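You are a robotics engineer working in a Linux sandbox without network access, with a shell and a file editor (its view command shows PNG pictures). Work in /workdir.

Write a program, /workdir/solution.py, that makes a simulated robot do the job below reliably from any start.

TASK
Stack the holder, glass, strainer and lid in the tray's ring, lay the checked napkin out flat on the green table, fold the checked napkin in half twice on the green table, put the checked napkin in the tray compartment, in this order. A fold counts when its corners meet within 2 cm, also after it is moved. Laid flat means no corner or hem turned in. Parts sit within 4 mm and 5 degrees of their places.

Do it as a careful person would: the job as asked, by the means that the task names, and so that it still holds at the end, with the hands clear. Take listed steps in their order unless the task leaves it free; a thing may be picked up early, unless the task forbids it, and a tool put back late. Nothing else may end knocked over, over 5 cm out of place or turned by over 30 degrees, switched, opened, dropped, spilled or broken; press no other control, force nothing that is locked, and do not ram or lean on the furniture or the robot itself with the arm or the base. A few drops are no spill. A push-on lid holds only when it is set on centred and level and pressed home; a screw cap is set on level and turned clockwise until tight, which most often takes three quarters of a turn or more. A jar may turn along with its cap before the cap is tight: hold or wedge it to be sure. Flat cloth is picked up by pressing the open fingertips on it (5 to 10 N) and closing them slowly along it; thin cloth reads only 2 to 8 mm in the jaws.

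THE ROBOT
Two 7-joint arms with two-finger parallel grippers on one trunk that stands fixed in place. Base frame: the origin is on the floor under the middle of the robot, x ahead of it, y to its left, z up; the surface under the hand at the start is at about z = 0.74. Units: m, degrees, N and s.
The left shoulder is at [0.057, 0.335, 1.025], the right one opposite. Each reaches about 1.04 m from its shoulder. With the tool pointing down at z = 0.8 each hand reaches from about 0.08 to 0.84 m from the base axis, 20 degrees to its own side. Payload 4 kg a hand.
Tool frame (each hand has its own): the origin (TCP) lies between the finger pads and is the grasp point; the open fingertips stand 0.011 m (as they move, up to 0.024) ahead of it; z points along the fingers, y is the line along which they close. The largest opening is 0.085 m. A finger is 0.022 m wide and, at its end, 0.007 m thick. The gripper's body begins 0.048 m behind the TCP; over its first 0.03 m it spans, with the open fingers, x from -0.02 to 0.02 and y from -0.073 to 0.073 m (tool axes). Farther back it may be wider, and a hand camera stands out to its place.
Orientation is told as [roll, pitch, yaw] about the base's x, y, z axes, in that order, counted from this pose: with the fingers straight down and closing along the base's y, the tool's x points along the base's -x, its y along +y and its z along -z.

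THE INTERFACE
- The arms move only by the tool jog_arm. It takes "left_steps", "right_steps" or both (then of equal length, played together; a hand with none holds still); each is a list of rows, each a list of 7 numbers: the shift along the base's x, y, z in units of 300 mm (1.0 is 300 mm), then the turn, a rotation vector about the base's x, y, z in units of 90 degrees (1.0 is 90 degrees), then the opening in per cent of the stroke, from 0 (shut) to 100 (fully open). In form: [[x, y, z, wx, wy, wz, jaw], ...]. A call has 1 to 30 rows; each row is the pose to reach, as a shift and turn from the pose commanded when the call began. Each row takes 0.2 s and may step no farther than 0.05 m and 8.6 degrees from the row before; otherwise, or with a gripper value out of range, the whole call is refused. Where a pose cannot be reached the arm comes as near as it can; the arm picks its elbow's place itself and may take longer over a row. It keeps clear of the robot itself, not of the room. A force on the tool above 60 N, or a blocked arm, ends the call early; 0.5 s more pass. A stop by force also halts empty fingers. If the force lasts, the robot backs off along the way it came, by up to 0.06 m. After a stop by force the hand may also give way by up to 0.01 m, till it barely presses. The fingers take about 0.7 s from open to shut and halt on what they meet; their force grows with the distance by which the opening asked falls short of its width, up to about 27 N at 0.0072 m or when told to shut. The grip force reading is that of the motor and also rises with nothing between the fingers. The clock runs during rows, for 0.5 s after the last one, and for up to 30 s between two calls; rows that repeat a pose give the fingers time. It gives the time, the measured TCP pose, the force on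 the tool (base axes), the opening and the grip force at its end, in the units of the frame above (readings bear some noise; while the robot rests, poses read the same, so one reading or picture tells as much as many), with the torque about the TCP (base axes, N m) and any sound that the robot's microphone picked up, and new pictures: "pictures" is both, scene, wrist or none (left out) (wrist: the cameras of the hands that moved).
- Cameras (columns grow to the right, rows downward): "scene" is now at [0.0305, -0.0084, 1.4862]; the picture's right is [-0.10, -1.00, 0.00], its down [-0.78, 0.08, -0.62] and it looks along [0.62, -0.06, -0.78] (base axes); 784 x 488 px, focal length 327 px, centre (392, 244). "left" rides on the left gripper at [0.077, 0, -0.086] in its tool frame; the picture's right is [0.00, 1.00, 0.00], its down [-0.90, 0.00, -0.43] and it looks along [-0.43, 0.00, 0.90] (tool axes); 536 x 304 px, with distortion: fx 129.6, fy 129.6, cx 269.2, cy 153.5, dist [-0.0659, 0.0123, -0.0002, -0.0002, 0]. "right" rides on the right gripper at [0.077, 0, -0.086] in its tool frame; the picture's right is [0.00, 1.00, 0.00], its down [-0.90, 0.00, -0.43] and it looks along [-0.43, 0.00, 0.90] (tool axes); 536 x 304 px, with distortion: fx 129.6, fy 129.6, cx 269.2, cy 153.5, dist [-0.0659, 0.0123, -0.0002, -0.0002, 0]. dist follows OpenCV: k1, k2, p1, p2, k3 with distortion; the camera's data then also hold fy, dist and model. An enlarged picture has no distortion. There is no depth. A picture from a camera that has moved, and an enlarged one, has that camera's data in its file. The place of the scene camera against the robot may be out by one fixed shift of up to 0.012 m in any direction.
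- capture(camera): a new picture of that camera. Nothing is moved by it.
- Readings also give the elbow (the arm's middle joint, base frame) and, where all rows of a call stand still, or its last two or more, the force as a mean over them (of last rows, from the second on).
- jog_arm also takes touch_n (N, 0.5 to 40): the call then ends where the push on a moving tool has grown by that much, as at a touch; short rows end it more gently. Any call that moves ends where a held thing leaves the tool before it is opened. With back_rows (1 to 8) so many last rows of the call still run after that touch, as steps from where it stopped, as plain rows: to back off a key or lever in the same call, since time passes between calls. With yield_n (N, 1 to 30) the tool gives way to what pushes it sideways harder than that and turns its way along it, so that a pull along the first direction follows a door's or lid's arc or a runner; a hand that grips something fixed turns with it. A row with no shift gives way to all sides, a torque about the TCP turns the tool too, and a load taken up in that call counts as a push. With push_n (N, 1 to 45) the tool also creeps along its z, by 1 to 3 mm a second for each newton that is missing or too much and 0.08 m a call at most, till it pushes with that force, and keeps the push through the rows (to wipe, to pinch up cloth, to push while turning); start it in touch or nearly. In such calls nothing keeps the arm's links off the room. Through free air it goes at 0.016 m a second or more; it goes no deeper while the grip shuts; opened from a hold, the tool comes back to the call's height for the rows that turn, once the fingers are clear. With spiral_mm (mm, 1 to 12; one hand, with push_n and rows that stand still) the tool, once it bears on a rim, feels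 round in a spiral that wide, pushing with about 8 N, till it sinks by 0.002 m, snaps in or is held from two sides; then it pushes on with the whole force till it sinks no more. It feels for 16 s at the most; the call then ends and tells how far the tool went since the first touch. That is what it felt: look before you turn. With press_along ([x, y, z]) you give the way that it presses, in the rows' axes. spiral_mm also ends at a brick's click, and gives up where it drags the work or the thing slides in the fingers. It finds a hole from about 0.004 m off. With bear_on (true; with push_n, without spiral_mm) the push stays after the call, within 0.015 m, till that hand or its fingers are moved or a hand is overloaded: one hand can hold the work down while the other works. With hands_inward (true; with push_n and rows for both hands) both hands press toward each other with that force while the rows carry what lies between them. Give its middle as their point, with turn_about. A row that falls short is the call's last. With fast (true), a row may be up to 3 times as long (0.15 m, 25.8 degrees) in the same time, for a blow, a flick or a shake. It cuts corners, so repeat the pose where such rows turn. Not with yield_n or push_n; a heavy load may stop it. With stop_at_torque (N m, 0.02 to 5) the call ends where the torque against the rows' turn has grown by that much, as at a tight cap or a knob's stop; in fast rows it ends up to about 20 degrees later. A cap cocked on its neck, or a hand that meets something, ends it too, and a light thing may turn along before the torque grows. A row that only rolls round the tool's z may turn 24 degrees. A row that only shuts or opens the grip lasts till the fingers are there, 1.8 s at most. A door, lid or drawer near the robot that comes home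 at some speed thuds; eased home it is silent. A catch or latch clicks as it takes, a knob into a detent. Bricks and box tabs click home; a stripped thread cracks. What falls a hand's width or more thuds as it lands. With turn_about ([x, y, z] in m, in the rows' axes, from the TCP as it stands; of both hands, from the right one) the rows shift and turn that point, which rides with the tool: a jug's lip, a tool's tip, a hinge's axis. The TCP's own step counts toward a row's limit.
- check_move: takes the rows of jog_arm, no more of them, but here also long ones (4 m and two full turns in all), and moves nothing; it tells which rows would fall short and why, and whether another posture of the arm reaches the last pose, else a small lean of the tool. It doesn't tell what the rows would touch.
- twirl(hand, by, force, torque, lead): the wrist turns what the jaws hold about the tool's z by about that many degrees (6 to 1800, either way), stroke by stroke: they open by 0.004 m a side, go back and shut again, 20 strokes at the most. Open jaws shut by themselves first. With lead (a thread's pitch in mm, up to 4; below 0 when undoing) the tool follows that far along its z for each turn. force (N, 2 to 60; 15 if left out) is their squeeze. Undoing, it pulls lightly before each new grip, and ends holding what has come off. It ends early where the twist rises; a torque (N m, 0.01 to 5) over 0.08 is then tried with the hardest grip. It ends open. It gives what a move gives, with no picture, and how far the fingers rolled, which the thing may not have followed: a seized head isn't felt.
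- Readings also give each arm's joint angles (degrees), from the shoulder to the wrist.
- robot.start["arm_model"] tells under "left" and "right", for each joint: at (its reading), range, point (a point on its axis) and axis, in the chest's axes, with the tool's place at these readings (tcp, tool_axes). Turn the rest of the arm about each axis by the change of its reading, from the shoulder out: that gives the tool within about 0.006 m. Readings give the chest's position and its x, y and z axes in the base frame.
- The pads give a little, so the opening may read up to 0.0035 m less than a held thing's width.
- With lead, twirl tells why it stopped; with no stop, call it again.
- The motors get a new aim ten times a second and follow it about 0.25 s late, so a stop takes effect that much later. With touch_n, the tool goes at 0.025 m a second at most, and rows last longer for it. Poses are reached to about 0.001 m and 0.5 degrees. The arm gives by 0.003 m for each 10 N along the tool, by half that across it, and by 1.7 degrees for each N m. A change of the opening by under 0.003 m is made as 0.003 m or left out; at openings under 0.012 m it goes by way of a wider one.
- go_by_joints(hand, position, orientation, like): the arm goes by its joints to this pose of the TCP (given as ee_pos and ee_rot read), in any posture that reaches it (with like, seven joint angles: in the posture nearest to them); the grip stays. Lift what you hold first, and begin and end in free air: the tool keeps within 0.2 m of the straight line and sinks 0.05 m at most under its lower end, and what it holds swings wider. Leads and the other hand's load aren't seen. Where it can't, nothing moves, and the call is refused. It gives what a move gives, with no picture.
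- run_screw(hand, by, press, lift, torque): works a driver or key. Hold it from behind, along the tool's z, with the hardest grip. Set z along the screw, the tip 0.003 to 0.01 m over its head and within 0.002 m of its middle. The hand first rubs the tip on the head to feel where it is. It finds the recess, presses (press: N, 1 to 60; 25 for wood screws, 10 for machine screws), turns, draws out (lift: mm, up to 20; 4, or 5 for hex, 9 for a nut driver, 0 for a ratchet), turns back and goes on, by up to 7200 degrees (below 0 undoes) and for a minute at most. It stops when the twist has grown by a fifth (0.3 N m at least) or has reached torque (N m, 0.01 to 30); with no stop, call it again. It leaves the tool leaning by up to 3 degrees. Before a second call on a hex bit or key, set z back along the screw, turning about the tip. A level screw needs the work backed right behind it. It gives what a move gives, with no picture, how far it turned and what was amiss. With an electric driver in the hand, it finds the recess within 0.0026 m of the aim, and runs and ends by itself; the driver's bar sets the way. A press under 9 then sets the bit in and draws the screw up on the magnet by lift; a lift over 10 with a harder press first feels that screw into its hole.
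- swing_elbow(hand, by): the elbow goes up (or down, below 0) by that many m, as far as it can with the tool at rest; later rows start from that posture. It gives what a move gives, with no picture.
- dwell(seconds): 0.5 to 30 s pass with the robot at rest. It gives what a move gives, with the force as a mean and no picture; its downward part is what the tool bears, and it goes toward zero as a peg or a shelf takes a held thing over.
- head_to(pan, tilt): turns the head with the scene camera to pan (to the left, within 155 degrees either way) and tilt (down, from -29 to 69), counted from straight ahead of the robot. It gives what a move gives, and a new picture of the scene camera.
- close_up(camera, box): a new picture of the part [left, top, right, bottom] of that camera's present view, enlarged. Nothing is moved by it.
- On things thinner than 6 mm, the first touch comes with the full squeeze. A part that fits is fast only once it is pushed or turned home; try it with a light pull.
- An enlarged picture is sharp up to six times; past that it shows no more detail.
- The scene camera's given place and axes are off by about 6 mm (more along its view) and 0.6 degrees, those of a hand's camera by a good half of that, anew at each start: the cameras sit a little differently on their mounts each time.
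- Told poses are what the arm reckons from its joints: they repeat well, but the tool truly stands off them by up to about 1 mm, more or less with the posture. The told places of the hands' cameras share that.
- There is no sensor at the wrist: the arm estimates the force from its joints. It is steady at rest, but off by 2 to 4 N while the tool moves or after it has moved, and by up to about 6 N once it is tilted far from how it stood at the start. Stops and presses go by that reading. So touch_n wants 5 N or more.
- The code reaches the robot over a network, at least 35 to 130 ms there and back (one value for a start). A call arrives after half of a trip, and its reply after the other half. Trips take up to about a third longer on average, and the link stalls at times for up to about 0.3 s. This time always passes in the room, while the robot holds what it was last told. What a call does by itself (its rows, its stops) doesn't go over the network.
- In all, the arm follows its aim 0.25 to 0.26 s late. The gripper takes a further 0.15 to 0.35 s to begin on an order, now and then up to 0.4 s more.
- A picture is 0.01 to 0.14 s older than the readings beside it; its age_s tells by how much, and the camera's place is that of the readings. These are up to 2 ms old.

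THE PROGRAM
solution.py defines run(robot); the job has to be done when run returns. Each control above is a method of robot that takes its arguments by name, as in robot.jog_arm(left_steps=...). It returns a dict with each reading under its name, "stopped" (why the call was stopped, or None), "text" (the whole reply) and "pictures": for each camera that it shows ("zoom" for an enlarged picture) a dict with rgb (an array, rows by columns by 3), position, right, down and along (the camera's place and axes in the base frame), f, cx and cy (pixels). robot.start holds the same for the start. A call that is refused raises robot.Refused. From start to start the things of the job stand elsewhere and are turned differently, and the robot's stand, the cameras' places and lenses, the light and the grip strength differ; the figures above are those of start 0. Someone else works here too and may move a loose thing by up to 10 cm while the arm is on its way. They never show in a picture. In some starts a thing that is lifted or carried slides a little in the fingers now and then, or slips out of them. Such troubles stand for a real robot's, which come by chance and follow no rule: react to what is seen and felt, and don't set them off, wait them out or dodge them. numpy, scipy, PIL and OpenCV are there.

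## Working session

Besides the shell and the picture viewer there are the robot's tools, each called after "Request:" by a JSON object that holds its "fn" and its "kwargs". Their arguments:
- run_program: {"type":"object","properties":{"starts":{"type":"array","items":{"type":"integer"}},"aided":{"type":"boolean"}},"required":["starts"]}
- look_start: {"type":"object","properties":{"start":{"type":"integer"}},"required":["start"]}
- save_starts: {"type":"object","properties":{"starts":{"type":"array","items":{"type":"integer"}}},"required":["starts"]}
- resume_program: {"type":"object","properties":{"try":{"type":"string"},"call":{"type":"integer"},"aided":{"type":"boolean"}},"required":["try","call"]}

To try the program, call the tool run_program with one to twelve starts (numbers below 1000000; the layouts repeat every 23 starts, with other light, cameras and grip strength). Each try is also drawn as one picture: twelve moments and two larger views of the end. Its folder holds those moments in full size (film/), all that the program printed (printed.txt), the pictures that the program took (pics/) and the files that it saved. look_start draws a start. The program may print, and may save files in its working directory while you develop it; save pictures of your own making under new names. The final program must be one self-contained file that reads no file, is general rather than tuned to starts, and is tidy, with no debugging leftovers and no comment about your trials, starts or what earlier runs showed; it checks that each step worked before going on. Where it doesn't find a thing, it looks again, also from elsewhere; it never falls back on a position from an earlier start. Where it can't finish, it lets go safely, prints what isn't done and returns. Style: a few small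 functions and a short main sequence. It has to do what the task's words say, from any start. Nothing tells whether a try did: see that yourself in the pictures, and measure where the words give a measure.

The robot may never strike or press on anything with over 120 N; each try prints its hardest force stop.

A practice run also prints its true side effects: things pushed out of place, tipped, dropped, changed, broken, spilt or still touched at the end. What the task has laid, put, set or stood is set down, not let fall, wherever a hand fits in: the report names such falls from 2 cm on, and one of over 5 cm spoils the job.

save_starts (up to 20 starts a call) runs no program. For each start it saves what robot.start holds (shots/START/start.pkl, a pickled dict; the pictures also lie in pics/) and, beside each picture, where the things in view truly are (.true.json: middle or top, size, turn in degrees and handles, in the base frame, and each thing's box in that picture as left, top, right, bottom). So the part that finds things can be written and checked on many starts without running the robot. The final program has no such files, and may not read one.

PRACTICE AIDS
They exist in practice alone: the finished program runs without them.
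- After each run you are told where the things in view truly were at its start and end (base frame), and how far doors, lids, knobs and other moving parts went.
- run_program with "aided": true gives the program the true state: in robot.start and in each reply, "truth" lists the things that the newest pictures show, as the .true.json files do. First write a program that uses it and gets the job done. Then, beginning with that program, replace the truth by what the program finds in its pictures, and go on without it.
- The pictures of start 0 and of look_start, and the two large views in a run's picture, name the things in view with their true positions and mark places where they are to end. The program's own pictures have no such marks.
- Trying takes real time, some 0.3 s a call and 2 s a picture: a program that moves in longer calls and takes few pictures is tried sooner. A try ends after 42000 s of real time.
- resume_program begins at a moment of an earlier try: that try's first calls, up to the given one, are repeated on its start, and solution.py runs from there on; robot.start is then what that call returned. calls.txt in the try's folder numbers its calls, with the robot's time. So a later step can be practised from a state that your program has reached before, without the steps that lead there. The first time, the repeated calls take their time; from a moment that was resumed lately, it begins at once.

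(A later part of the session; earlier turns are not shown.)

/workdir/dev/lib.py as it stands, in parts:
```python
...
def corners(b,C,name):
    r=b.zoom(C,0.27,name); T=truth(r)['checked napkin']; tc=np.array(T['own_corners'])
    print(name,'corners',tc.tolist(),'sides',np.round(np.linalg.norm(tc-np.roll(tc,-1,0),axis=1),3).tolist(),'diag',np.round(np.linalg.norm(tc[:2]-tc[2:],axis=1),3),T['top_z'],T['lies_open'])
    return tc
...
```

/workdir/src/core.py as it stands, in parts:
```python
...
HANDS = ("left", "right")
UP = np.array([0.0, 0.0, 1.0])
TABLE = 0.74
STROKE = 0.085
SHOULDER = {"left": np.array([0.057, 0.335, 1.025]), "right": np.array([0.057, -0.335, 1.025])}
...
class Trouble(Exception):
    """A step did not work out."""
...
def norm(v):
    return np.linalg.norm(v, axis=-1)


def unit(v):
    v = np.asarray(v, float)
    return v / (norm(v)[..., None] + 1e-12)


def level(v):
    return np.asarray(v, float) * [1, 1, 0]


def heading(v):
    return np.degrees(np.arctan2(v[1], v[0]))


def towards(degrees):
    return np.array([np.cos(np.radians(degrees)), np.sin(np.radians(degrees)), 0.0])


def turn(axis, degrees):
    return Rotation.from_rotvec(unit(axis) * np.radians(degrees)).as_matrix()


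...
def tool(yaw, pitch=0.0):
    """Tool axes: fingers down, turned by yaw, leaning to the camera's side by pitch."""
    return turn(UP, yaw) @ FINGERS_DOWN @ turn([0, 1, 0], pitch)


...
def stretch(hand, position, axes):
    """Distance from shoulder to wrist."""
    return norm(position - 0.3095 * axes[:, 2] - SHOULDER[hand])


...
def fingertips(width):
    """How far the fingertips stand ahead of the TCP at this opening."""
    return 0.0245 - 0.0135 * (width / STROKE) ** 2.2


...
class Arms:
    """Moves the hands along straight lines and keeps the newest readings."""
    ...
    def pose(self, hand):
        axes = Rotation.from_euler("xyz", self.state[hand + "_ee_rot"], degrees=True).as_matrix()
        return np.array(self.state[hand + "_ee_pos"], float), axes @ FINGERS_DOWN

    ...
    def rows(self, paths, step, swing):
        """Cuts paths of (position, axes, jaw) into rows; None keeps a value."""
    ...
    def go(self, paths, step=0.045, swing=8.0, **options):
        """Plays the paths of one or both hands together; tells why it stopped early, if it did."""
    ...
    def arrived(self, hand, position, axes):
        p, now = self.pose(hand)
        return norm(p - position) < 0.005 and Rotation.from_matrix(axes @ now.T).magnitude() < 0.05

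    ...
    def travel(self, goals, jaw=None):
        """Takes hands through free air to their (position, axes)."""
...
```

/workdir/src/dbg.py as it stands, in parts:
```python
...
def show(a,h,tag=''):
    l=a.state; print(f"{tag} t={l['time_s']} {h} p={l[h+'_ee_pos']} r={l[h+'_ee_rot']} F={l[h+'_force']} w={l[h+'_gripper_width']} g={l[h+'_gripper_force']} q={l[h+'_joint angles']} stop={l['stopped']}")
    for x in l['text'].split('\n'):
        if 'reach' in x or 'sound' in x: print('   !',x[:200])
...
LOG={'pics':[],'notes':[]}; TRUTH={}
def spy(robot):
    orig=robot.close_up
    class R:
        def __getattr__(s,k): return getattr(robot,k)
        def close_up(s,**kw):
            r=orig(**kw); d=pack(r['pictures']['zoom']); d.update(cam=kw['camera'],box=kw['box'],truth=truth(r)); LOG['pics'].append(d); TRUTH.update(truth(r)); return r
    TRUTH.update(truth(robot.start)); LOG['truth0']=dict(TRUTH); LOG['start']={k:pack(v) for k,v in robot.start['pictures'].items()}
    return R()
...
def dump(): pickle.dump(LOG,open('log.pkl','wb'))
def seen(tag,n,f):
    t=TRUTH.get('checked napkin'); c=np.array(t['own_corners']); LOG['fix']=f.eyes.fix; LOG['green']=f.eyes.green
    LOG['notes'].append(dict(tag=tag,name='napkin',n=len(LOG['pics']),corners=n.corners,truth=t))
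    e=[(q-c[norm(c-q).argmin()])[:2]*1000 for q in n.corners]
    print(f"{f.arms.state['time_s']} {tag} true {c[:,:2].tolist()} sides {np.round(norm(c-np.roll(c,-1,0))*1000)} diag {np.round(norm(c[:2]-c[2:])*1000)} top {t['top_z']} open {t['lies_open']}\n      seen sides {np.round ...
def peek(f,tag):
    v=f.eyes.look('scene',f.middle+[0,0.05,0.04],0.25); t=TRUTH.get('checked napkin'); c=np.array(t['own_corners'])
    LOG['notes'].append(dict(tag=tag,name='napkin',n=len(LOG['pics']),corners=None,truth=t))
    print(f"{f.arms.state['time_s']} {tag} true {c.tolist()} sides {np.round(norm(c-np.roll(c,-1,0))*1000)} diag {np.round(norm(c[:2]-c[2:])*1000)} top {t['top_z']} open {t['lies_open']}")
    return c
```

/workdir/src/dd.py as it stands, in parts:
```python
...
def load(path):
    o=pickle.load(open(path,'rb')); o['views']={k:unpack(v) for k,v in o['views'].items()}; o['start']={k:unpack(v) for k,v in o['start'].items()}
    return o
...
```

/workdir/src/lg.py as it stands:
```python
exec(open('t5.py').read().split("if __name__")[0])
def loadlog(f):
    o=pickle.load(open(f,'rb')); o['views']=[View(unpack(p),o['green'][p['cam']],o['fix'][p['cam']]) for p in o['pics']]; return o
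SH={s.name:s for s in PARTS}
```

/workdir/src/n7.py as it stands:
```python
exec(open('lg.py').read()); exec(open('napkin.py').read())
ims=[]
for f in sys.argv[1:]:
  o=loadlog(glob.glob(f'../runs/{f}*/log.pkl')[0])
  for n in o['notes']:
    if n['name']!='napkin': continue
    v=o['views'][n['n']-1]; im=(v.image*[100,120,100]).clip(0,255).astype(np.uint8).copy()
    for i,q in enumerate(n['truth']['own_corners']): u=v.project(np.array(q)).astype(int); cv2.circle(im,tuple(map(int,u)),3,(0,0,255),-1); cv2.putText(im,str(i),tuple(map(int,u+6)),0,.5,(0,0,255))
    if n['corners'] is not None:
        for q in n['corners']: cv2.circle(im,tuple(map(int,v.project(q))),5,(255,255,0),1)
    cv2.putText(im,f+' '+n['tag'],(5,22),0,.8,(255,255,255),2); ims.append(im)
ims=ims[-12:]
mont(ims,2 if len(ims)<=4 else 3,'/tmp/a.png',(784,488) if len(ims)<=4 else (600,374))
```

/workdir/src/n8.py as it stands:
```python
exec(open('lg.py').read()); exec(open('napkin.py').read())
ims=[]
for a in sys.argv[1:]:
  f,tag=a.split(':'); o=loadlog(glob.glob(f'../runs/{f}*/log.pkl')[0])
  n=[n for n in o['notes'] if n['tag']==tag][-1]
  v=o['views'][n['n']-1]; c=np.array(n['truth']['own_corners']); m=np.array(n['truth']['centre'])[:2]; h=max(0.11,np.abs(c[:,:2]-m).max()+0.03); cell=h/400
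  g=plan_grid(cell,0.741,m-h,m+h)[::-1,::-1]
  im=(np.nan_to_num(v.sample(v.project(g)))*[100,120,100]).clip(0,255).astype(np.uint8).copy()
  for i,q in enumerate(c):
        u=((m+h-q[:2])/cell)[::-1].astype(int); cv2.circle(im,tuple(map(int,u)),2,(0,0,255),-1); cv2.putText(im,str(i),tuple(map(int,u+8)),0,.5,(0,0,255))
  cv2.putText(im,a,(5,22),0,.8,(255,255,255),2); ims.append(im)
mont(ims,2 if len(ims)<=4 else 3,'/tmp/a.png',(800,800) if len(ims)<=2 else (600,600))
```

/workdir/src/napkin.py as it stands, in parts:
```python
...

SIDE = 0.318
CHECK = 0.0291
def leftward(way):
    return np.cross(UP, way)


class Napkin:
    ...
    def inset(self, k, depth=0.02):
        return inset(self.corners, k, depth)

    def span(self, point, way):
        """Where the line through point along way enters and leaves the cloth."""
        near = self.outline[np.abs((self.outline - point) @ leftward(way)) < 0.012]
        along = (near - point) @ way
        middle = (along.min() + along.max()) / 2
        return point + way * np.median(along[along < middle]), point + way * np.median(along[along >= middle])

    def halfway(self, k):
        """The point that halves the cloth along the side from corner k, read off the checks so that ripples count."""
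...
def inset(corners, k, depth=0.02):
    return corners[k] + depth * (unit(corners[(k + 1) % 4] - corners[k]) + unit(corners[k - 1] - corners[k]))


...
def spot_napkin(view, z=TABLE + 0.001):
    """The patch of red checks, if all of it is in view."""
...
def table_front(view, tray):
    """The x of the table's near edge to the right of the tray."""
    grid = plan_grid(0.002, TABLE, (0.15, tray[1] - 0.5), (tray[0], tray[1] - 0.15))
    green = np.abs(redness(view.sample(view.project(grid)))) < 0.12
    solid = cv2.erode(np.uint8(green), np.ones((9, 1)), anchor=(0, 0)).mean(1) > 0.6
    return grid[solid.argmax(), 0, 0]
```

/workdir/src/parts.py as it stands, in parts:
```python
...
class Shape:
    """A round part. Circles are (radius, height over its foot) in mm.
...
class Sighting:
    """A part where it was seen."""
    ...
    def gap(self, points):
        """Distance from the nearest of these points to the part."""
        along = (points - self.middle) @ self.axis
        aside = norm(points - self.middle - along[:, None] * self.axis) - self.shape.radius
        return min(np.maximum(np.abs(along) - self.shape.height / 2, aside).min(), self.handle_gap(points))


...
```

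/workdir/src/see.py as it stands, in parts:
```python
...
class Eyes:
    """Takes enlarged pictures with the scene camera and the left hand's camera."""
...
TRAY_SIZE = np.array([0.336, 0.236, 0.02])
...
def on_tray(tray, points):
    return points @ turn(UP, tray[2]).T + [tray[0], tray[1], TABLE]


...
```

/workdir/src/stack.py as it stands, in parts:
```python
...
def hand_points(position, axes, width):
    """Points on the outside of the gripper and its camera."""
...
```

View /tmp/a.png

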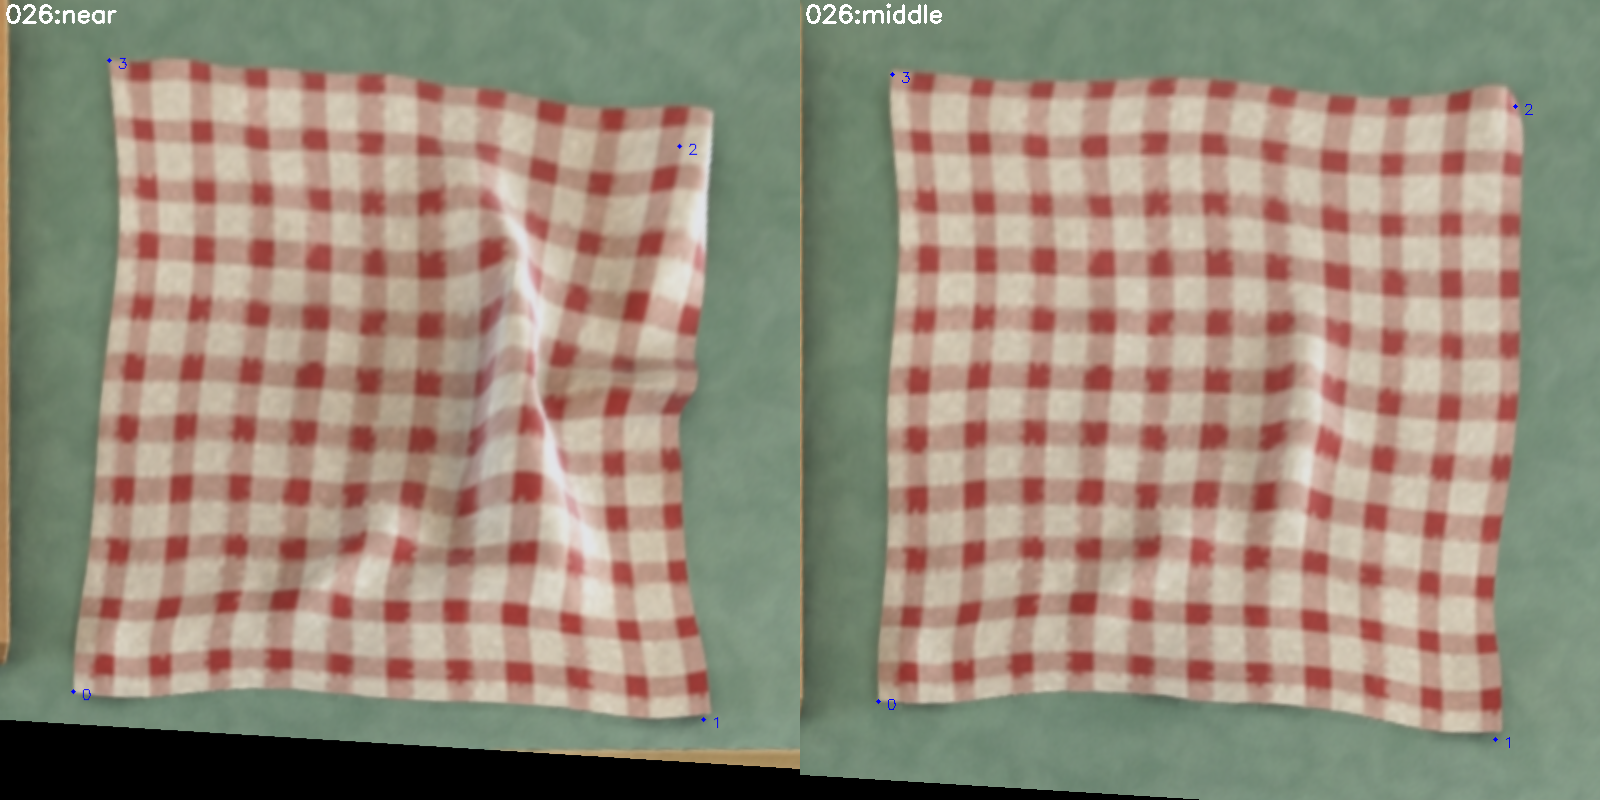

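```bash
cd /workdir/src; sed -i 's/^SIDE = 0.318/SIDE = 0.314/' napkin.py; cat > fold.py <<'E'


# ---------------------------------------------------------------- handling the napkin

TIP = fingertips(0)
HOVER = 0.92
ONE_LAYER = ((42, 42, 34, 26, 26), (18, 0))
TWO_LAYERS = ((74, 74, 66, 58, 50, 50), (42, 34, 26, 26), (18, 0))


def within_reach(hand, tip, axes, hinge=None):
    """These axes, leaning away from the shoulder as far as it takes to get the fingertips to tip."""
    hinge = -leftward(level(tip - SHOULDER[hand])) if hinge is None else hinge
    for lean in range(0, 56):
        leaning = turn(hinge, lean) @ axes
        if stretch(hand, tip - TIP * leaning[:, 2], leaning) < 0.703:
            return leaning
    return axes


def touching(point, axes, jaw, height):
    """The pose that has the fingertips' lowest edge at this height over point."""
    width = jaw / 100 * STROKE
    edge = fingertips(width) * axes[:, 2] - 0.011 * np.clip(axes[2, 0] / 0.04, -1, 1) * axes[:, 0]
    edge -= 0.007 * np.clip(axes[2, 1] / 0.1, -1, 1) * axes[:, 1]
    return level(point) + UP * height - edge, axes, jaw


def abreast(way, pitches):
    """Axes for two hands that stand side by side along way and close across it."""
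    return {h: tool(heading(way) - 180, pitch) for h, pitch in zip(HANDS, pitches)}


class Folder:
    """Spreads, folds and puts away the napkin with both hands."""

    def __init__(self, arms, eyes, tray):
        self.arms, self.eyes, self.tray = arms, eyes, tray
        self.front = table_front(eyes.look("scene"), tray)
        self.left = min(on_tray(tray, TRAY_SIZE * [i, j, 0] / 2)[1] for i in (-1, 1) for j in (-1, 1))
        self.middle = np.array([self.front + 0.21, self.left - 0.21, TABLE])

    def tips(self, hand):
        position, axes = self.arms.pose(hand)
        return position + TIP * axes[:, 2]

    def aloft(self, hand, point, axes, height=HOVER):
        tip = level(point) + UP * height
        axes = within_reach(hand, tip, axes)
        return tip - TIP * axes[:, 2], axes

    def stand_back(self):
        """Takes both hands up and out of the scene camera's way."""
        arms = self.arms
        arms.go({h: [self.aloft(h, self.tips(h), arms.pose(h)[1])] for h in HANDS if self.tips(h)[2] < HOVER - 0.01})
        parked = {"left": (np.array([self.front + 0.1, max(0.1, self.left + 0.1), 0.96]), tool(-255)),
                  "right": (np.array([self.front + 0.12, self.left - 0.42, 0.96]), tool(-255))}
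        if not all(arms.arrived(h, *parked[h]) for h in HANDS):
            arms.travel(parked)

    def look(self, tag=''):
        self.stand_back()
        for half in (0.22, 0.34):
            view = self.eyes.look("scene", self.middle, half)
            napkin = spot_napkin(view)
            if napkin:
                seen(tag, napkin, self)
                return napkin
        raise Trouble("the napkin is not to be seen")

    def press_on(self, holds, jaw, force):
        """Sets the fingertips on the cloth; gives the options that keep them pressed there."""
        arms = self.arms
        arms.travel({h: self.aloft(h, *hold) for h, hold in holds.items()}, jaw=jaw)
        arms.go({h: [touching(*hold, jaw, 0.785)] for h, hold in holds.items()})
        offset = max(arms.state[h + "_force"][2] for h in holds)
        for h in holds: show(arms, h, 'hover')
        arms.go({h: [touching(*hold, jaw, TABLE + 0.004)] for h, hold in holds.items()}, step=0.021)
        return dict(push_n=force + max(0.0, offset), press_along=[0, 0, -1])

    def drag(self, starts, ends):
        """Presses two points of the cloth with shut fingertips and slides them over the table."""
        arms = self.arms
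        way = towards(np.clip(heading(starts[1] - starts[0]), -115, -65))
        close = min(norm(starts[1] - starts[0]), norm(ends[1] - ends[0])) < 0.22
        holds = {}
        for (h, axes), a, b in zip(abreast(way, (18, -12) if close else (6, -6)).items(), starts, ends):
            holds[h] = a, within_reach(h, max(a, b, key=lambda p: norm(p - SHOULDER[h])) + 0.04 * UP, axes)
        pressing = self.press_on(holds, 0, 6)
        arms.go({h: [()] * 3 for h in HANDS}, **pressing)
        arms.go({h: [(arms.pose(h)[0] + level(b - a),)] for h, a, b in zip(HANDS, starts, ends)}, step=0.015, **pressing)
        for h in holds: show(arms, h, 'dragged')

    def spread(self):
        """Pulls the napkin out into a square beside the tray."""
        square = np.array([[0, 0, 0], [0, -SIDE, 0], [SIDE, -SIDE, 0], [SIDE, 0, 0]]) + [self.front + 0.025, self.left - 0.04, TABLE]
        square += [[0, 0.002, 0], [0, -0.002, 0], [0.015, -0.002, 0], [0.015, 0.002, 0]]
        napkin = self.look('start')
        for attempt, pair in enumerate([(0, 1), (3, 2)]):
            if attempt:
                self.drag([napkin.inset(k, 0.045) for k in pair], [napkin.inset(k, 0.07) for k in pair])
                napkin = self.look('in')
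            self.drag([napkin.inset(k) for k in pair], [inset(square, k) for k in pair])
            napkin = self.look('out')
        return napkin

    def pinch(self, holds, stages, force):
        """Gathers a ridge of cloth between the fingers of each hand, closing them in stages."""
        arms = self.arms
        pressing = self.press_on(holds, stages[0][0], force)
        for stage in stages:
            paths = {}
            for h, (_, axes) in holds.items():
                tip = arms.pose(h)[0] + axes[:, 2] * fingertips(arms.jaw[h] / 100 * STROKE)
                paths[h] = [(tip - axes[:, 2] * fingertips(jaw / 100 * STROKE) + 0.001 * level(axes[:, 0]) * (k % 2 == 0 and jaw > 0),
                             axes, jaw) for k, jaw in enumerate(stage)]
            arms.go(paths, **pressing)
        for h in holds: show(arms, h, 'pinched')

    def swing(self, stations, spread=0.0):
        """Carries the held edge through stations of (middle, height, heading, rolls of the hands)."""
        tips = {h: self.tips(h) for h in HANDS}
        line = level(tips["right"] - tips["left"])
        paths = {}
        for side, h in zip((-1, 1), HANDS):
            paths[h] = []
            for middle, height, way, rolls in stations:
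                axes = turn(towards(way), -rolls[side > 0]) @ tool(way - 180, self.pitch[h])
                paths[h].append(self.aloft(h, middle + side * towards(way) * (norm(line) + spread) / 2, axes, TABLE + height))
        self.arms.go(paths, step=0.035)
        for h in HANDS: show(self.arms, h, 'swung')

    def let_go(self, way):
        arms = self.arms
        arms.go({h: [(arms.pose(h)[0] + 0.001 * k * (way + UP), None, jaw) for k, jaw in enumerate((15, 30, 30, 30), 1)]
                 + [(arms.pose(h)[0] + 0.015 * way + 0.04 * UP,)] for h in HANDS})

    def take_across(self, ends, insets, pitches, stages, force):
        """Pinches both ends of a fold line and lifts them until the two halves hang."""
        way = unit(ends[1] - ends[0])
        points = ends[0] + insets[0] * way, ends[1] - insets[1] * way
        holds = {h: (p, within_reach(h, p + 0.04 * UP, axes, -leftward(way)))
                 for (h, axes), p in zip(abreast(way, pitches).items(), points)}
        self.pitch = dict(zip(HANDS, pitches))
        self.pinch(holds, stages, force)
        c=peek(self,'pinched'); print('   along',[(np.round((c-self.tips(h))@leftward(way)*1000)).tolist() for h in HANDS],'aim',[round((self.tips(h)-p)@leftward(way)*1000,1) for h,p in zip(HANDS,points)])
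        middle = (self.tips("left") + self.tips("right")) / 2
        self.swing([(middle, height, heading(way), (0, 0)) for height in (0.03, 0.175)], spread=0.003)
        peek(self,'hang')
        return middle, heading(way)

    def first_fold(self, napkin):
        left, right = napkin.halfway(3), napkin.halfway(1)
        print('halfway',left-napkin.corners[[0,3]].mean(0),right-napkin.corners[[1,2]].mean(0))
        middle, way = self.take_across(napkin.span(left, unit(right - left)), (0.005, 0.005), (12, -12), ONE_LAYER, 8)
        end, ahead = np.array([self.front + 0.03 + SIDE / 2, self.left - 0.055, TABLE]), towards(90)
        start = end - 0.19 * ahead
        self.swing([((middle + start) / 2, 0.175, way / 2, (20, 5)), (start, 0.175, 0, (35, 10))]
                   + [(end - back * ahead, height, 0, (roll, 10)) for back, height, roll in ((0.155, 0.14, 35), (0.08, 0.08, 30), (0, 0.012, 20))])
        self.let_go(ahead)
        return self.look('fold1')

    def second_fold(self, napkin):
        crease = unit(napkin.corners[3] - napkin.corners[0])
        middle, way = self.take_across(napkin.span(napkin.halfway(1), -leftward(crease)), (0.008, 0.013), (20, -10), TWO_LAYERS, 9)
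        end, ahead = np.array([self.front + 0.07, middle[1], TABLE]), towards(180)
        self.swing([(end - back * ahead, height, -90, (0, 0)) for back, height in ((0.19, 0.175), (0.155, 0.14), (0.08, 0.08), (0, 0.012))])
        peek(self,'laid')
        self.let_go(ahead)
        return self.look('fold2')
E
cat >> dbg.py <<'E'
def resume(robot,run):
    import glob
    o=pickle.load(open(glob.glob(f'/workdir/runs/{run}*/log.pkl')[0],'rb')); robot=spy(robot)
    st=dict(robot.dwell(seconds=0.5)); st['pictures']={c:robot.capture(camera=c)['pictures'][c] for c in ('scene','left')}
    robot.start=st; arms=Arms(robot); eyes=Eyes(robot,arms); eyes.fix=o['fix']; eyes.green=o['green']
    LOG.update(fix=o['fix'],green=o['green']); LOG['tray']=tray=o.get('tray',np.array([0.63,0.0448,0.1852]))
    return robot,arms,eyes,tray
def watch(arms,tray):
    st=Sighting(Shape('s',132,[(34,0),(34,132)],[(1,1)]),on_tray(tray,np.array([0.11,0,0.006])),UP); rows=arms.rows; arms.near=1
    def spied(paths,step,swing):
        r=rows(paths,step,swing)
        for h in r:
            g=min(st.gap(hand_points(p,a,j/100*STROKE)) for p,a,j in r[h])
            if g<0.04: print(f'   NEAR stack {h} {g:.3f} t={arms.state["time_s"]}')
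        return r
    arms.rows=spied
E
cat > x4.py <<'E'
def run(robot):
    t0=time.time(); robot,arms,eyes,tray=resume(robot,'026'); watch(arms,tray)
    try:
        f=Folder(arms,eyes,tray); n=f.look('flat')
        n=f.first_fold(n); n=f.second_fold(n)
    except Trouble as e: print('TROUBLE',e)
    finally: dump(); print('real',time.time()-t0)
E
./mk.sh core.py see.py parts.py stack.py napkin.py fold.py dbg.py x4.py; tail -5 ../runs/026_start25/calls.txt
```

```text
36 58.3 s jog_arm
37 59.1 s jog_arm
38 60.8 s jog_arm
39 63.8 s jog_arm
40 63.9 s close_up
```

Request:
{"fn": "resume_program", "kwargs": {"try": "026_start25", "call": 40, "aided": true}}

```text
start 25: the program ran to its end; ended at 108 s after 33 calls; force stops 0; side effects: none; picture: runs/027_start25/film.png
truly, at the start (base frame, m): glass holder middle [0.749, 0.306, 0.781], turned 66.0 degrees; tea glass middle [0.658, 0.25, 0.795], turned -90.0 degrees; tea strainer middle [0.575, 0.25, 0.783], turned -90.0 degrees; strainer lid middle [0.496, 0.31, 0.763], turned -103.0 degrees; checked napkin middle [0.634, -0.294, 0.752], its own corners [[0.567, -0.177, 0.741], [0.437, -0.3, 0.741], [0.71, -0.409, 0.741], [0.832, -0.28, 0.741]], 56% lying open; green table top [0.765, -0.04, 0.74], turned -90.0 degrees; tray compartment top [0.578, 0.045, 0.746], turned -90.0 degrees; narrow board middle [0.63, 0.25, 0.746], turned -90.0 degrees; tea tray middle [0.63, 0.045, 0.75], turned -90.0 degrees
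truly, at the end (base frame, m): glass holder middle [0.749, 0.306, 0.781], turned 66.0 degrees; tea glass middle [0.658, 0.25, 0.795], turned -90.0 degrees; tea strainer middle [0.575, 0.25, 0.783], turned -90.0 degrees; strainer lid middle [0.496, 0.31, 0.763], turned -103.0 degrees; checked napkin middle [0.537, -0.186, 0.747], its own corners [[0.593, -0.265, 0.741], [0.623, -0.265, 0.741], [0.628, -0.242, 0.746], [0.612, -0.244, 0.741]], 27% lying open; green table top [0.765, -0.04, 0.74], turned -90.0 degrees; tray compartment top [0.578, 0.045, 0.746], turned -90.0 degrees; tea tray middle [0.63, 0.045, 0.75], turned -90.0 degrees; narrow board middle [0.63, 0.25, 0.746], turned -90.0 degrees
.2, 70.6, -14.5, 36.3, 21.3, 70.7, -28.3] stop=None
88.3 fold1 true [[0.449, -0.266], [0.764, -0.27], [0.764, -0.262], [0.454, -0.27]] sides [315.   8. 310.   6.] diag [315. 310.] top 0.757 open 0.51
      seen sides [153. 317. 151. 314.] area 0.503 err [[9.0, 149.0], [-0.0, 0.0], [7.0, -3.0], [8.0, 140.0]]
hover t=91.9 left p=[0.6135, -0.1265, 0.8062] r=[-0.1, 20.2, 89.0] F=[0.2, 1.2, 1.0] w=0.0634 g=0.1 q=[25.1, 63.0, -18.8, 52.4, -0.5, 55.0, 58.9] stop=None
hover t=91.9 right p=[0.6106, -0.2532, 0.8047] r=[-0.3, -10.4, 89.1] F=[1.2, -1.1, -0.5] w=0.0634 g=0.3 q=[-1.1, 47.3, -5.6, 82.9, -8.3, 49.2, -88.2] stop=None
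pinched t=98.0 left p=[0.6135, -0.1274, 0.7676] r=[0.2, 20.2, 88.9] F=[-0.7, -1.3, 8.4] w=0.0014 g=40.0 q=[25.1, 66.3, -18.9, 52.7, -0.2, 51.9, 59.9] stop=None
pinched t=98.0 right p=[0.6125, -0.2511, 0.7673] r=[0.0, -9.9, 89.3] F=[1.7, 2.1, 4.1] w=0.0025 g=41.7 q=[-0.3, 51.2, -4.9, 82.9, -8.6, 45.7, -87.5] stop=None
98.0 pinched true [[0.497, -0.278, 0.741], [0.737, -0.266, 0.741], [0.753, -0.251, 0.746], [0.474, -0.26, 0.741]] sides [240.  22. 279.  29.] diag [257. 263.] top 0.767 open 0.42
   along [[-114.0, 126.0, 142.0, -137.0], [-115.0, 125.0, 140.0, -138.0]] aim [np.float64(0.2), np.float64(1.5)]
swung t=100.0 left p=[0.6122, -0.1243, 0.9273] r=[0.4, 19.8, 88.9] F=[1.3, -4.0, -1.8] w=0.0014 g=40.1 q=[26.0, 56.7, -19.3, 42.5, -0.5, 71.2, 56.0] stop=None
swung t=100.0 right p=[0.6097, -0.252, 0.9322] r=[0.1, -10.3, 89.0] F=[0.4, 4.2, -1.2] w=0.0025 g=39.6 q=[0.5, 38.1, -3.2, 74.3, -9.0, 67.3, -90.5] stop=None
100.0 hang true [[0.601, -0.272, 0.785], [0.624, -0.273, 0.797], [0.626, -0.252, 0.783], [0.595, -0.261, 0.766]] sides [26. 25. 36. 23.] diag [32. 44.] top 0.928 open 0.12
swung t=102.9 left p=[0.4944, -0.1263, 0.778] r=[-0.4, 19.9, 90.2] F=[2.0, -3.8, 0.3] w=0.0014 g=40.0 q=[28.5, 53.5, -19.1, 81.7, 0.1, 33.3, 51.3] stop=None
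swung t=102.9 right p=[0.4943, -0.2534, 0.7782] r=[-0.1, -10.1, 89.8] F=[2.2, 4.5, 1.6] w=0.0025 g=40.4 q=[-1.7, 39.9, -6.6, 108.2, -11.1, 31.9, -84.2] stop=None
102.9 laid true [[0.596, -0.269, 0.742], [0.615, -0.272, 0.744], [0.629, -0.248, 0.747], [0.614, -0.248, 0.741]] sides [19. 28. 16. 28.] diag [39. 24.] top 0.777 open 0.25
108.2 fold2 true [[0.593, -0.265], [0.623, -0.265], [0.628, -0.242], [0.612, -0.244]] sides [30. 24. 17. 28.] diag [42. 24.] top 0.777 open 0.27
      seen sides [143. 145. 156. 163.] area 0.252 err [[-141.0, 119.0], [-114.0, -3.0], [1.0, -0.0], [6.0, 132.0]]
real 487.52609372138977
```

```bash
cd /workdir/src; head -c 3800 ../runs/027_start25/printed.txt | sed 's/ q=\[[^]]*\]//; s/stop=None//'; python3 n7.py 027; cat ../runs/027_start25/calls.txt | tail -36 | tr '\n' ';'
```

```text
65.0 flat true [[0.471, -0.113], [0.452, -0.42], [0.767, -0.43], [0.783, -0.12]] sides [308. 315. 310. 312.] diag [434. 447.] top 0.749 open 0.97
      seen sides [309. 318. 309. 313.] area 0.972 err [[1.0, -1.0], [3.0, -2.0], [7.0, 1.0], [1.0, -1.0]]
halfway [-0.0008  0.      0.    ] [-0.0038  0.0001  0.    ]
hover t=69.5 left p=[0.6265, -0.131, 0.8101] r=[-0.2, 12.1, 86.9] F=[0.9, 0.7, 0.0] w=0.036 g=0.1 
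hover t=69.5 right p=[0.6117, -0.4199, 0.8096] r=[-0.2, -12.0, 87.0] F=[-0.5, 1.5, 0.1] w=0.036 g=0.1 
pinched t=75.2 left p=[0.6265, -0.1317, 0.7669] r=[-0.1, 12.2, 86.9] F=[-0.8, -1.1, 6.7] w=0.0025 g=7.6 
pinched t=75.2 right p=[0.6109, -0.4216, 0.7664] r=[-0.4, -11.9, 86.9] F=[-0.2, 0.7, 6.5] w=0.0025 g=5.3 
75.2 pinched true [[0.489, -0.109, 0.741], [0.47, -0.425, 0.745], [0.751, -0.434, 0.741], [0.765, -0.123, 0.741]] sides [317. 281. 311. 276.] diag [417. 422.] top 0.758 open 0.89
   along [[-139.0, -141.0, 140.0, 138.0], [-138.0, -141.0, 140.0, 138.0]] aim [np.float64(0.3), np.float64(0.2)]
swung t=77.2 left p=[0.6243, -0.1272, 0.932] r=[-4.6, 15.0, 86.0] F=[0.0, 0.0, -0.9] w=0.0022 g=7.1 
swung t=77.2 right p=[0.6104, -0.4223, 0.9355] r=[0.1, -11.8, 87.3] F=[1.5, -0.8, -1.0] w=0.0022 g=4.6 
77.2 hang true [[0.633, -0.12, 0.766], [0.598, -0.429, 0.768], [0.601, -0.427, 0.77], [0.634, -0.12, 0.764]] sides [311.   4. 309.   2.] diag [309. 311.] top 0.923 open 0.08
swung t=82.3 left p=[0.4639, -0.1206, 0.7747] r=[20.6, 11.4, -175.9] F=[-0.3, -0.5, -0.2] w=0.0022 g=6.7 
swung t=82.3 right p=[0.7508, -0.1275, 0.7756] r=[4.5, 6.3, 178.2] F=[1.5, -0.3, 1.1] w=0.0022 g=4.4 
88.3 fold1 true [[0.449, -0.266], [0.764, -0.27], [0.764, -0.262], [0.454, -0.27]] sides [315.   8. 310.   6.] diag [315. 310.] top 0.757 open 0.51
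      seen sides [153. 317. 151. 314.] area 0.503 err [[9.0, 149.0], [-0.0, 0.0], [7.0, -3.0], [8.0, 140.0]]
hover t=91.9 left p=[0.6135, -0.1265, 0.8062] r=[-0.1, 20.2, 89.0] F=[0.2, 1.2, 1.0] w=0.0634 g=0.1 
hover t=91.9 right p=[0.6106, -0.2532, 0.8047] r=[-0.3, -10.4, 89.1] F=[1.2, -1.1, -0.5] w=0.0634 g=0.3 
pinched t=98.0 left p=[0.6135, -0.1274, 0.7676] r=[0.2, 20.2, 88.9] F=[-0.7, -1.3, 8.4] w=0.0014 g=40.0 
pinched t=98.0 right p=[0.6125, -0.2511, 0.7673] r=[0.0, -9.9, 89.3] F=[1.7, 2.1, 4.1] w=0.0025 g=41.7 
98.0 pinched true [[0.497, -0.278, 0.741], [0.737, -0.266, 0.741], [0.753, -0.251, 0.746], [0.474, -0.26, 0.741]] sides [240.  22. 279.  29.] diag [257. 263.] top 0.767 open 0.42
   along [[-114.0, 126.0, 142.0, -137.0], [-115.0, 125.0, 140.0, -138.0]] aim [np.float64(0.2), np.float64(1.5)]
swung t=100.0 left p=[0.6122, -0.1243, 0.9273] r=[0.4, 19.8, 88.9] F=[1.3, -4.0, -1.8] w=0.0014 g=40.1 
swung t=100.0 right p=[0.6097, -0.252, 0.9322] r=[0.1, -10.3, 89.0] F=[0.4, 4.2, -1.2] w=0.0025 g=39.6 
100.0 hang true [[0.601, -0.272, 0.785], [0.624, -0.273, 0.797], [0.626, -0.252, 0.783], [0.595, -0.261, 0.766]] sides [26. 25. 36. 23.] diag [32. 44.] top 0.928 open 0.12
swung t=102.9 left p=[0.4944, -0.1263, 0.778] r=[-0.4, 19.9, 90.2] F=[2.0, -3.8, 38 60.8 s jog_arm;39 63.8 s jog_arm;40 63.9 s close_up;41 65.0 s dwell;42 65.1 s capture;43 65.2 s capture;44 65.4 s close_up;45 65.5 s close_up;46 68.1 s jog_arm;47 69.5 s jog_arm;48 71.3 s jog_arm;49 73.4 s jog_arm;50 75.2 s jog_arm;51 75.3 s close_up;52 77.2 s jog_arm;53 77.3 s close_up;54 82.3 s jog_arm;55 83.9 s jog_arm;56 85.1 s jog_arm;57 88.3 s jog_arm;58 88.5 s close_up;59 90.5 s jog_arm;60 91.9 s jog_arm;61 92.8 s jog_arm;62 95.2 s jog_arm;63 96.5 s jog_arm;64 98.0 s jog_arm;65 98.1 s close_up;66 100.0 s jog_arm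;67 100.1 s close_up;68 102.9 s jog_arm;69 103.0 s close_up;70 104.8 s jog_arm;71 106.2 s jog_arm;72 108.2 s jog_arm;73 108.2 s close_up;
```

View /tmp/a.png

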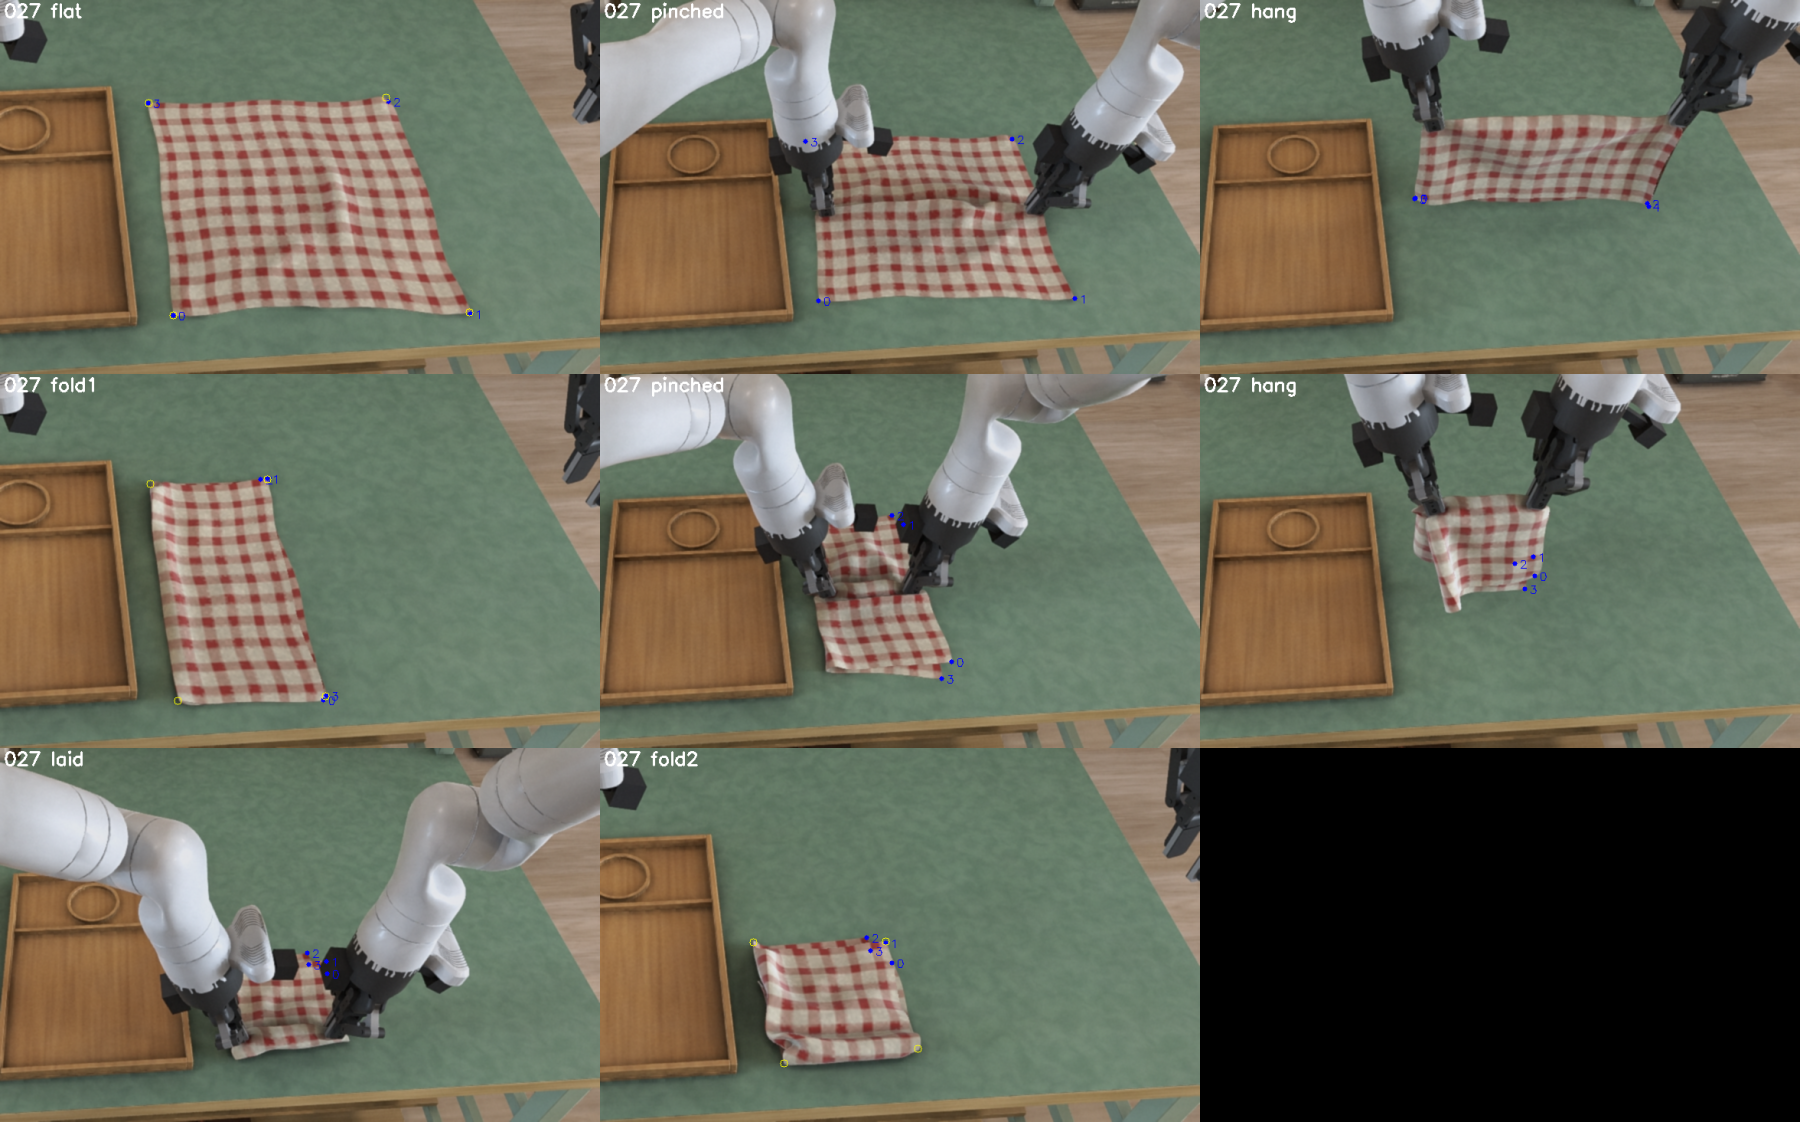

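```bash
cd /workdir/src
python3 n8.py 027:fold1 027:fold2
```

```text
(no output)
```

View /tmp/a.png

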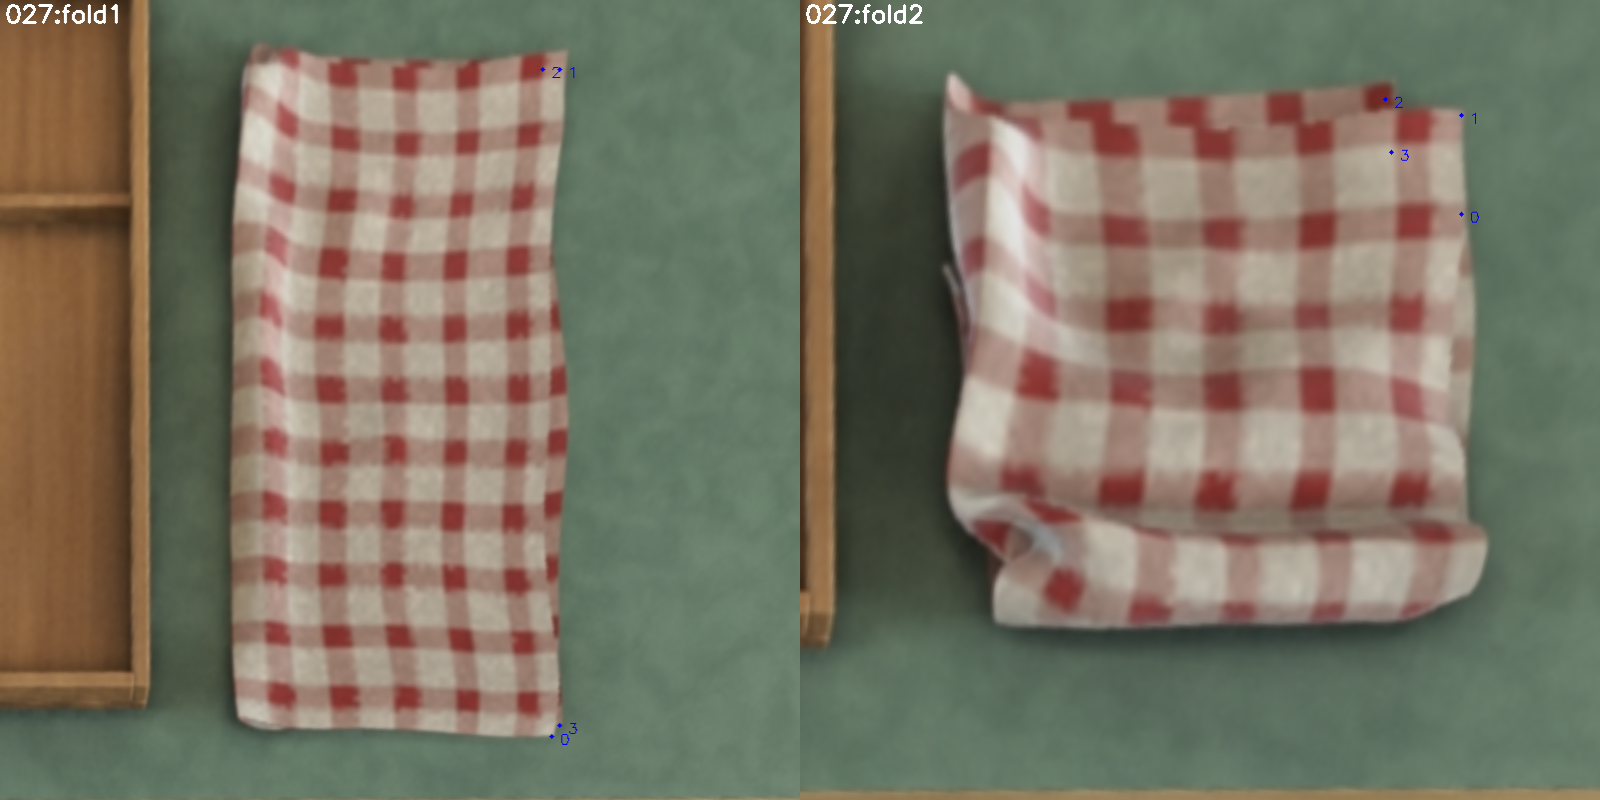

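```bash
cd /workdir/src; cat > x4.py <<'E'
def run(robot):
    t0=time.time(); robot,arms,eyes,tray=resume(robot,'026'); watch(arms,tray)
    try:
        f=Folder(arms,eyes,tray); n=f.look('fold1')
        crease=unit(n.corners[3]-n.corners[0]); p=n.halfway(1); print(p,crease); p[0]=0.608
        ends=n.span(p,-leftward(crease)); print(ends)
        middle,way=f.take_across(ends,(-0.002,0.0035),(14,-12),((50,50,42,34,26,26),(18,0)),8)
        end,ahead=np.array([f.front+0.07,middle[1],TABLE]),towards(180)
        if min(arms.width(h) for h in HANDS)<0.002: return
        f.swing([(end-back*ahead,height,-90,(-r,-r)) for back,height,r in ((0.19,0.175,0),(0.155,0.14,5),(0.08,0.08,15),(0,0.014,25))])
        peek(f,'laid'); f.let_go(ahead); f.look('fold2')
    except Trouble as e: print('TROUBLE',e)
    finally: dump(); print('real',time.time()-t0)
E
sed -i "s/ q={l\[h+'_joint angles'\]} stop={l\['stopped'\]}/ {l['stopped'] or ''}/" dbg.py
./mk.sh core.py see.py parts.py stack.py napkin.py fold.py dbg.py x4.py
```

```text
(no output)
```

Request:
{"fn": "resume_program", "kwargs": {"try": "027_start25", "call": 58, "aided": true}}

```text
start 25: the program ran to its end; ended at 112 s after 19 calls; force stops 0; side effects: none; picture: runs/028_start25/film.png
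truly, at the start (base frame, m): glass holder middle [0.749, 0.306, 0.781], turned 66.0 degrees; tea glass middle [0.658, 0.25, 0.795], turned -90.0 degrees; tea strainer middle [0.575, 0.25, 0.783], turned -90.0 degrees; strainer lid middle [0.496, 0.31, 0.763], turned -103.0 degrees; checked napkin middle [0.634, -0.294, 0.752], its own corners [[0.567, -0.177, 0.741], [0.437, -0.3, 0.741], [0.71, -0.409, 0.741], [0.832, -0.28, 0.741]], 56% lying open; green table top [0.765, -0.04, 0.74], turned -90.0 degrees; tray compartment top [0.578, 0.045, 0.746], turned -90.0 degrees; narrow board middle [0.63, 0.25, 0.746], turned -90.0 degrees; tea tray middle [0.63, 0.045, 0.75], turned -90.0 degrees
truly, at the end (base frame, m): glass holder middle [0.749, 0.306, 0.781], turned 66.0 degrees; tea glass middle [0.658, 0.25, 0.795], turned -90.0 degrees; tea strainer middle [0.575, 0.25, 0.783], turned -90.0 degrees; strainer lid middle [0.496, 0.31, 0.763], turned -103.0 degrees; checked napkin middle [0.556, -0.193, 0.744], its own corners [[0.626, -0.267, 0.741], [0.635, -0.269, 0.748], [0.635, -0.259, 0.748], [0.636, -0.264, 0.741]], 27% lying open; green table top [0.765, -0.04, 0.74], turned -90.0 degrees; tray compartment top [0.578, 0.045, 0.746], turned -90.0 degrees; tea tray middle [0.63, 0.045, 0.75], turned -90.0 degrees; narrow board middle [0.63, 0.25, 0.746], turned -90.0 degrees
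89.6 fold1 true [[0.449, -0.266], [0.764, -0.27], [0.764, -0.262], [0.454, -0.27]] sides [315.   8. 310.   6.] diag [315. 310.] top 0.757 open 0.51
      seen sides [152. 317. 150. 317.] area 0.503 err [[7.0, 149.0], [-0.0, 0.0], [7.0, -3.0], [9.0, 139.0]]
[ 0.6106 -0.2715  0.741 ] [ 0.9998 -0.0196  0.    ]
(array([ 0.6111, -0.1139,  0.741 ]), array([ 0.608 , -0.2734,  0.741 ]))
hover t=94.8 left p=[0.6112, -0.1173, 0.8091] r=[0.1, 13.9, 89.1] F=[0.9, 1.3, -0.9] w=0.0421 g=0.0 
hover t=94.8 right p=[0.6088, -0.2624, 0.8076] r=[0.0, -11.9, 88.8] F=[-0.1, 0.6, -0.4] w=0.0421 g=0.0 
pinched t=99.8 left p=[0.6126, -0.1188, 0.7668] r=[-0.2, 14.0, 89.1] F=[0.8, -0.1, 7.6] w=0.0032 g=6.5 
pinched t=99.8 right p=[0.6103, -0.2645, 0.7668] r=[0.3, -12.0, 88.8] F=[2.7, -0.6, 7.8] w=0.0029 g=11.7 
99.8 pinched true [[0.469, -0.268, 0.741], [0.749, -0.271, 0.747], [0.749, -0.262, 0.747], [0.468, -0.267, 0.741]] sides [280.   9. 281.   1.] diag [280. 281.] top 0.768 open 0.45
   along [[-141.0, 139.0, 139.0, -142.0], [-141.0, 139.0, 139.0, -142.0]] aim [np.float64(1.7), np.float64(2.0)]
swung t=102.5 left p=[0.6109, -0.1153, 0.9313] r=[-0.2, 14.3, 88.7] F=[0.9, 0.5, -0.5] w=0.0032 g=7.0 
swung t=102.5 right p=[0.6078, -0.2658, 0.9327] r=[0.5, -12.0, 88.8] F=[1.2, 0.8, -0.5] w=0.0029 g=12.4 
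102.5 hang true [[0.598, -0.267, 0.767], [0.614, -0.268, 0.765], [0.616, -0.256, 0.765], [0.598, -0.268, 0.762]] sides [16. 12. 22.  5.] diag [21. 16.] top 0.924 open 0.06
swung t=106.0 left p=[0.4841, -0.116, 0.7763] r=[-25.8, 12.6, 83.6] F=[1.0, 0.9, -0.9] w=0.0032 g=6.4 
swung t=106.0 right p=[0.4832, -0.2666, 0.7753] r=[-25.3, -10.6, 95.2] F=[1.7, 0.6, 1.3] w=0.0029 g=12.7 
106.0 laid true [[0.626, -0.266, 0.741], [0.635, -0.269, 0.748], [0.635, -0.259, 0.748], [0.636, -0.264, 0.741]] sides [12. 10.  9. 10.] diag [13.  9.] top 0.769 open 0.26
111.4 fold2 true [[0.626, -0.267], [0.635, -0.269], [0.635, -0.259], [0.636, -0.264]] sides [12. 10.  9. 10.] diag [14.  9.] top 0.766 open 0.27
      seen sides [158. 153. 146. 161.] area 0.250 err [[-140.0, 151.0], [-138.0, -6.0], [5.0, -7.0], [12.0, 134.0]]
real 188.31311655044556
```

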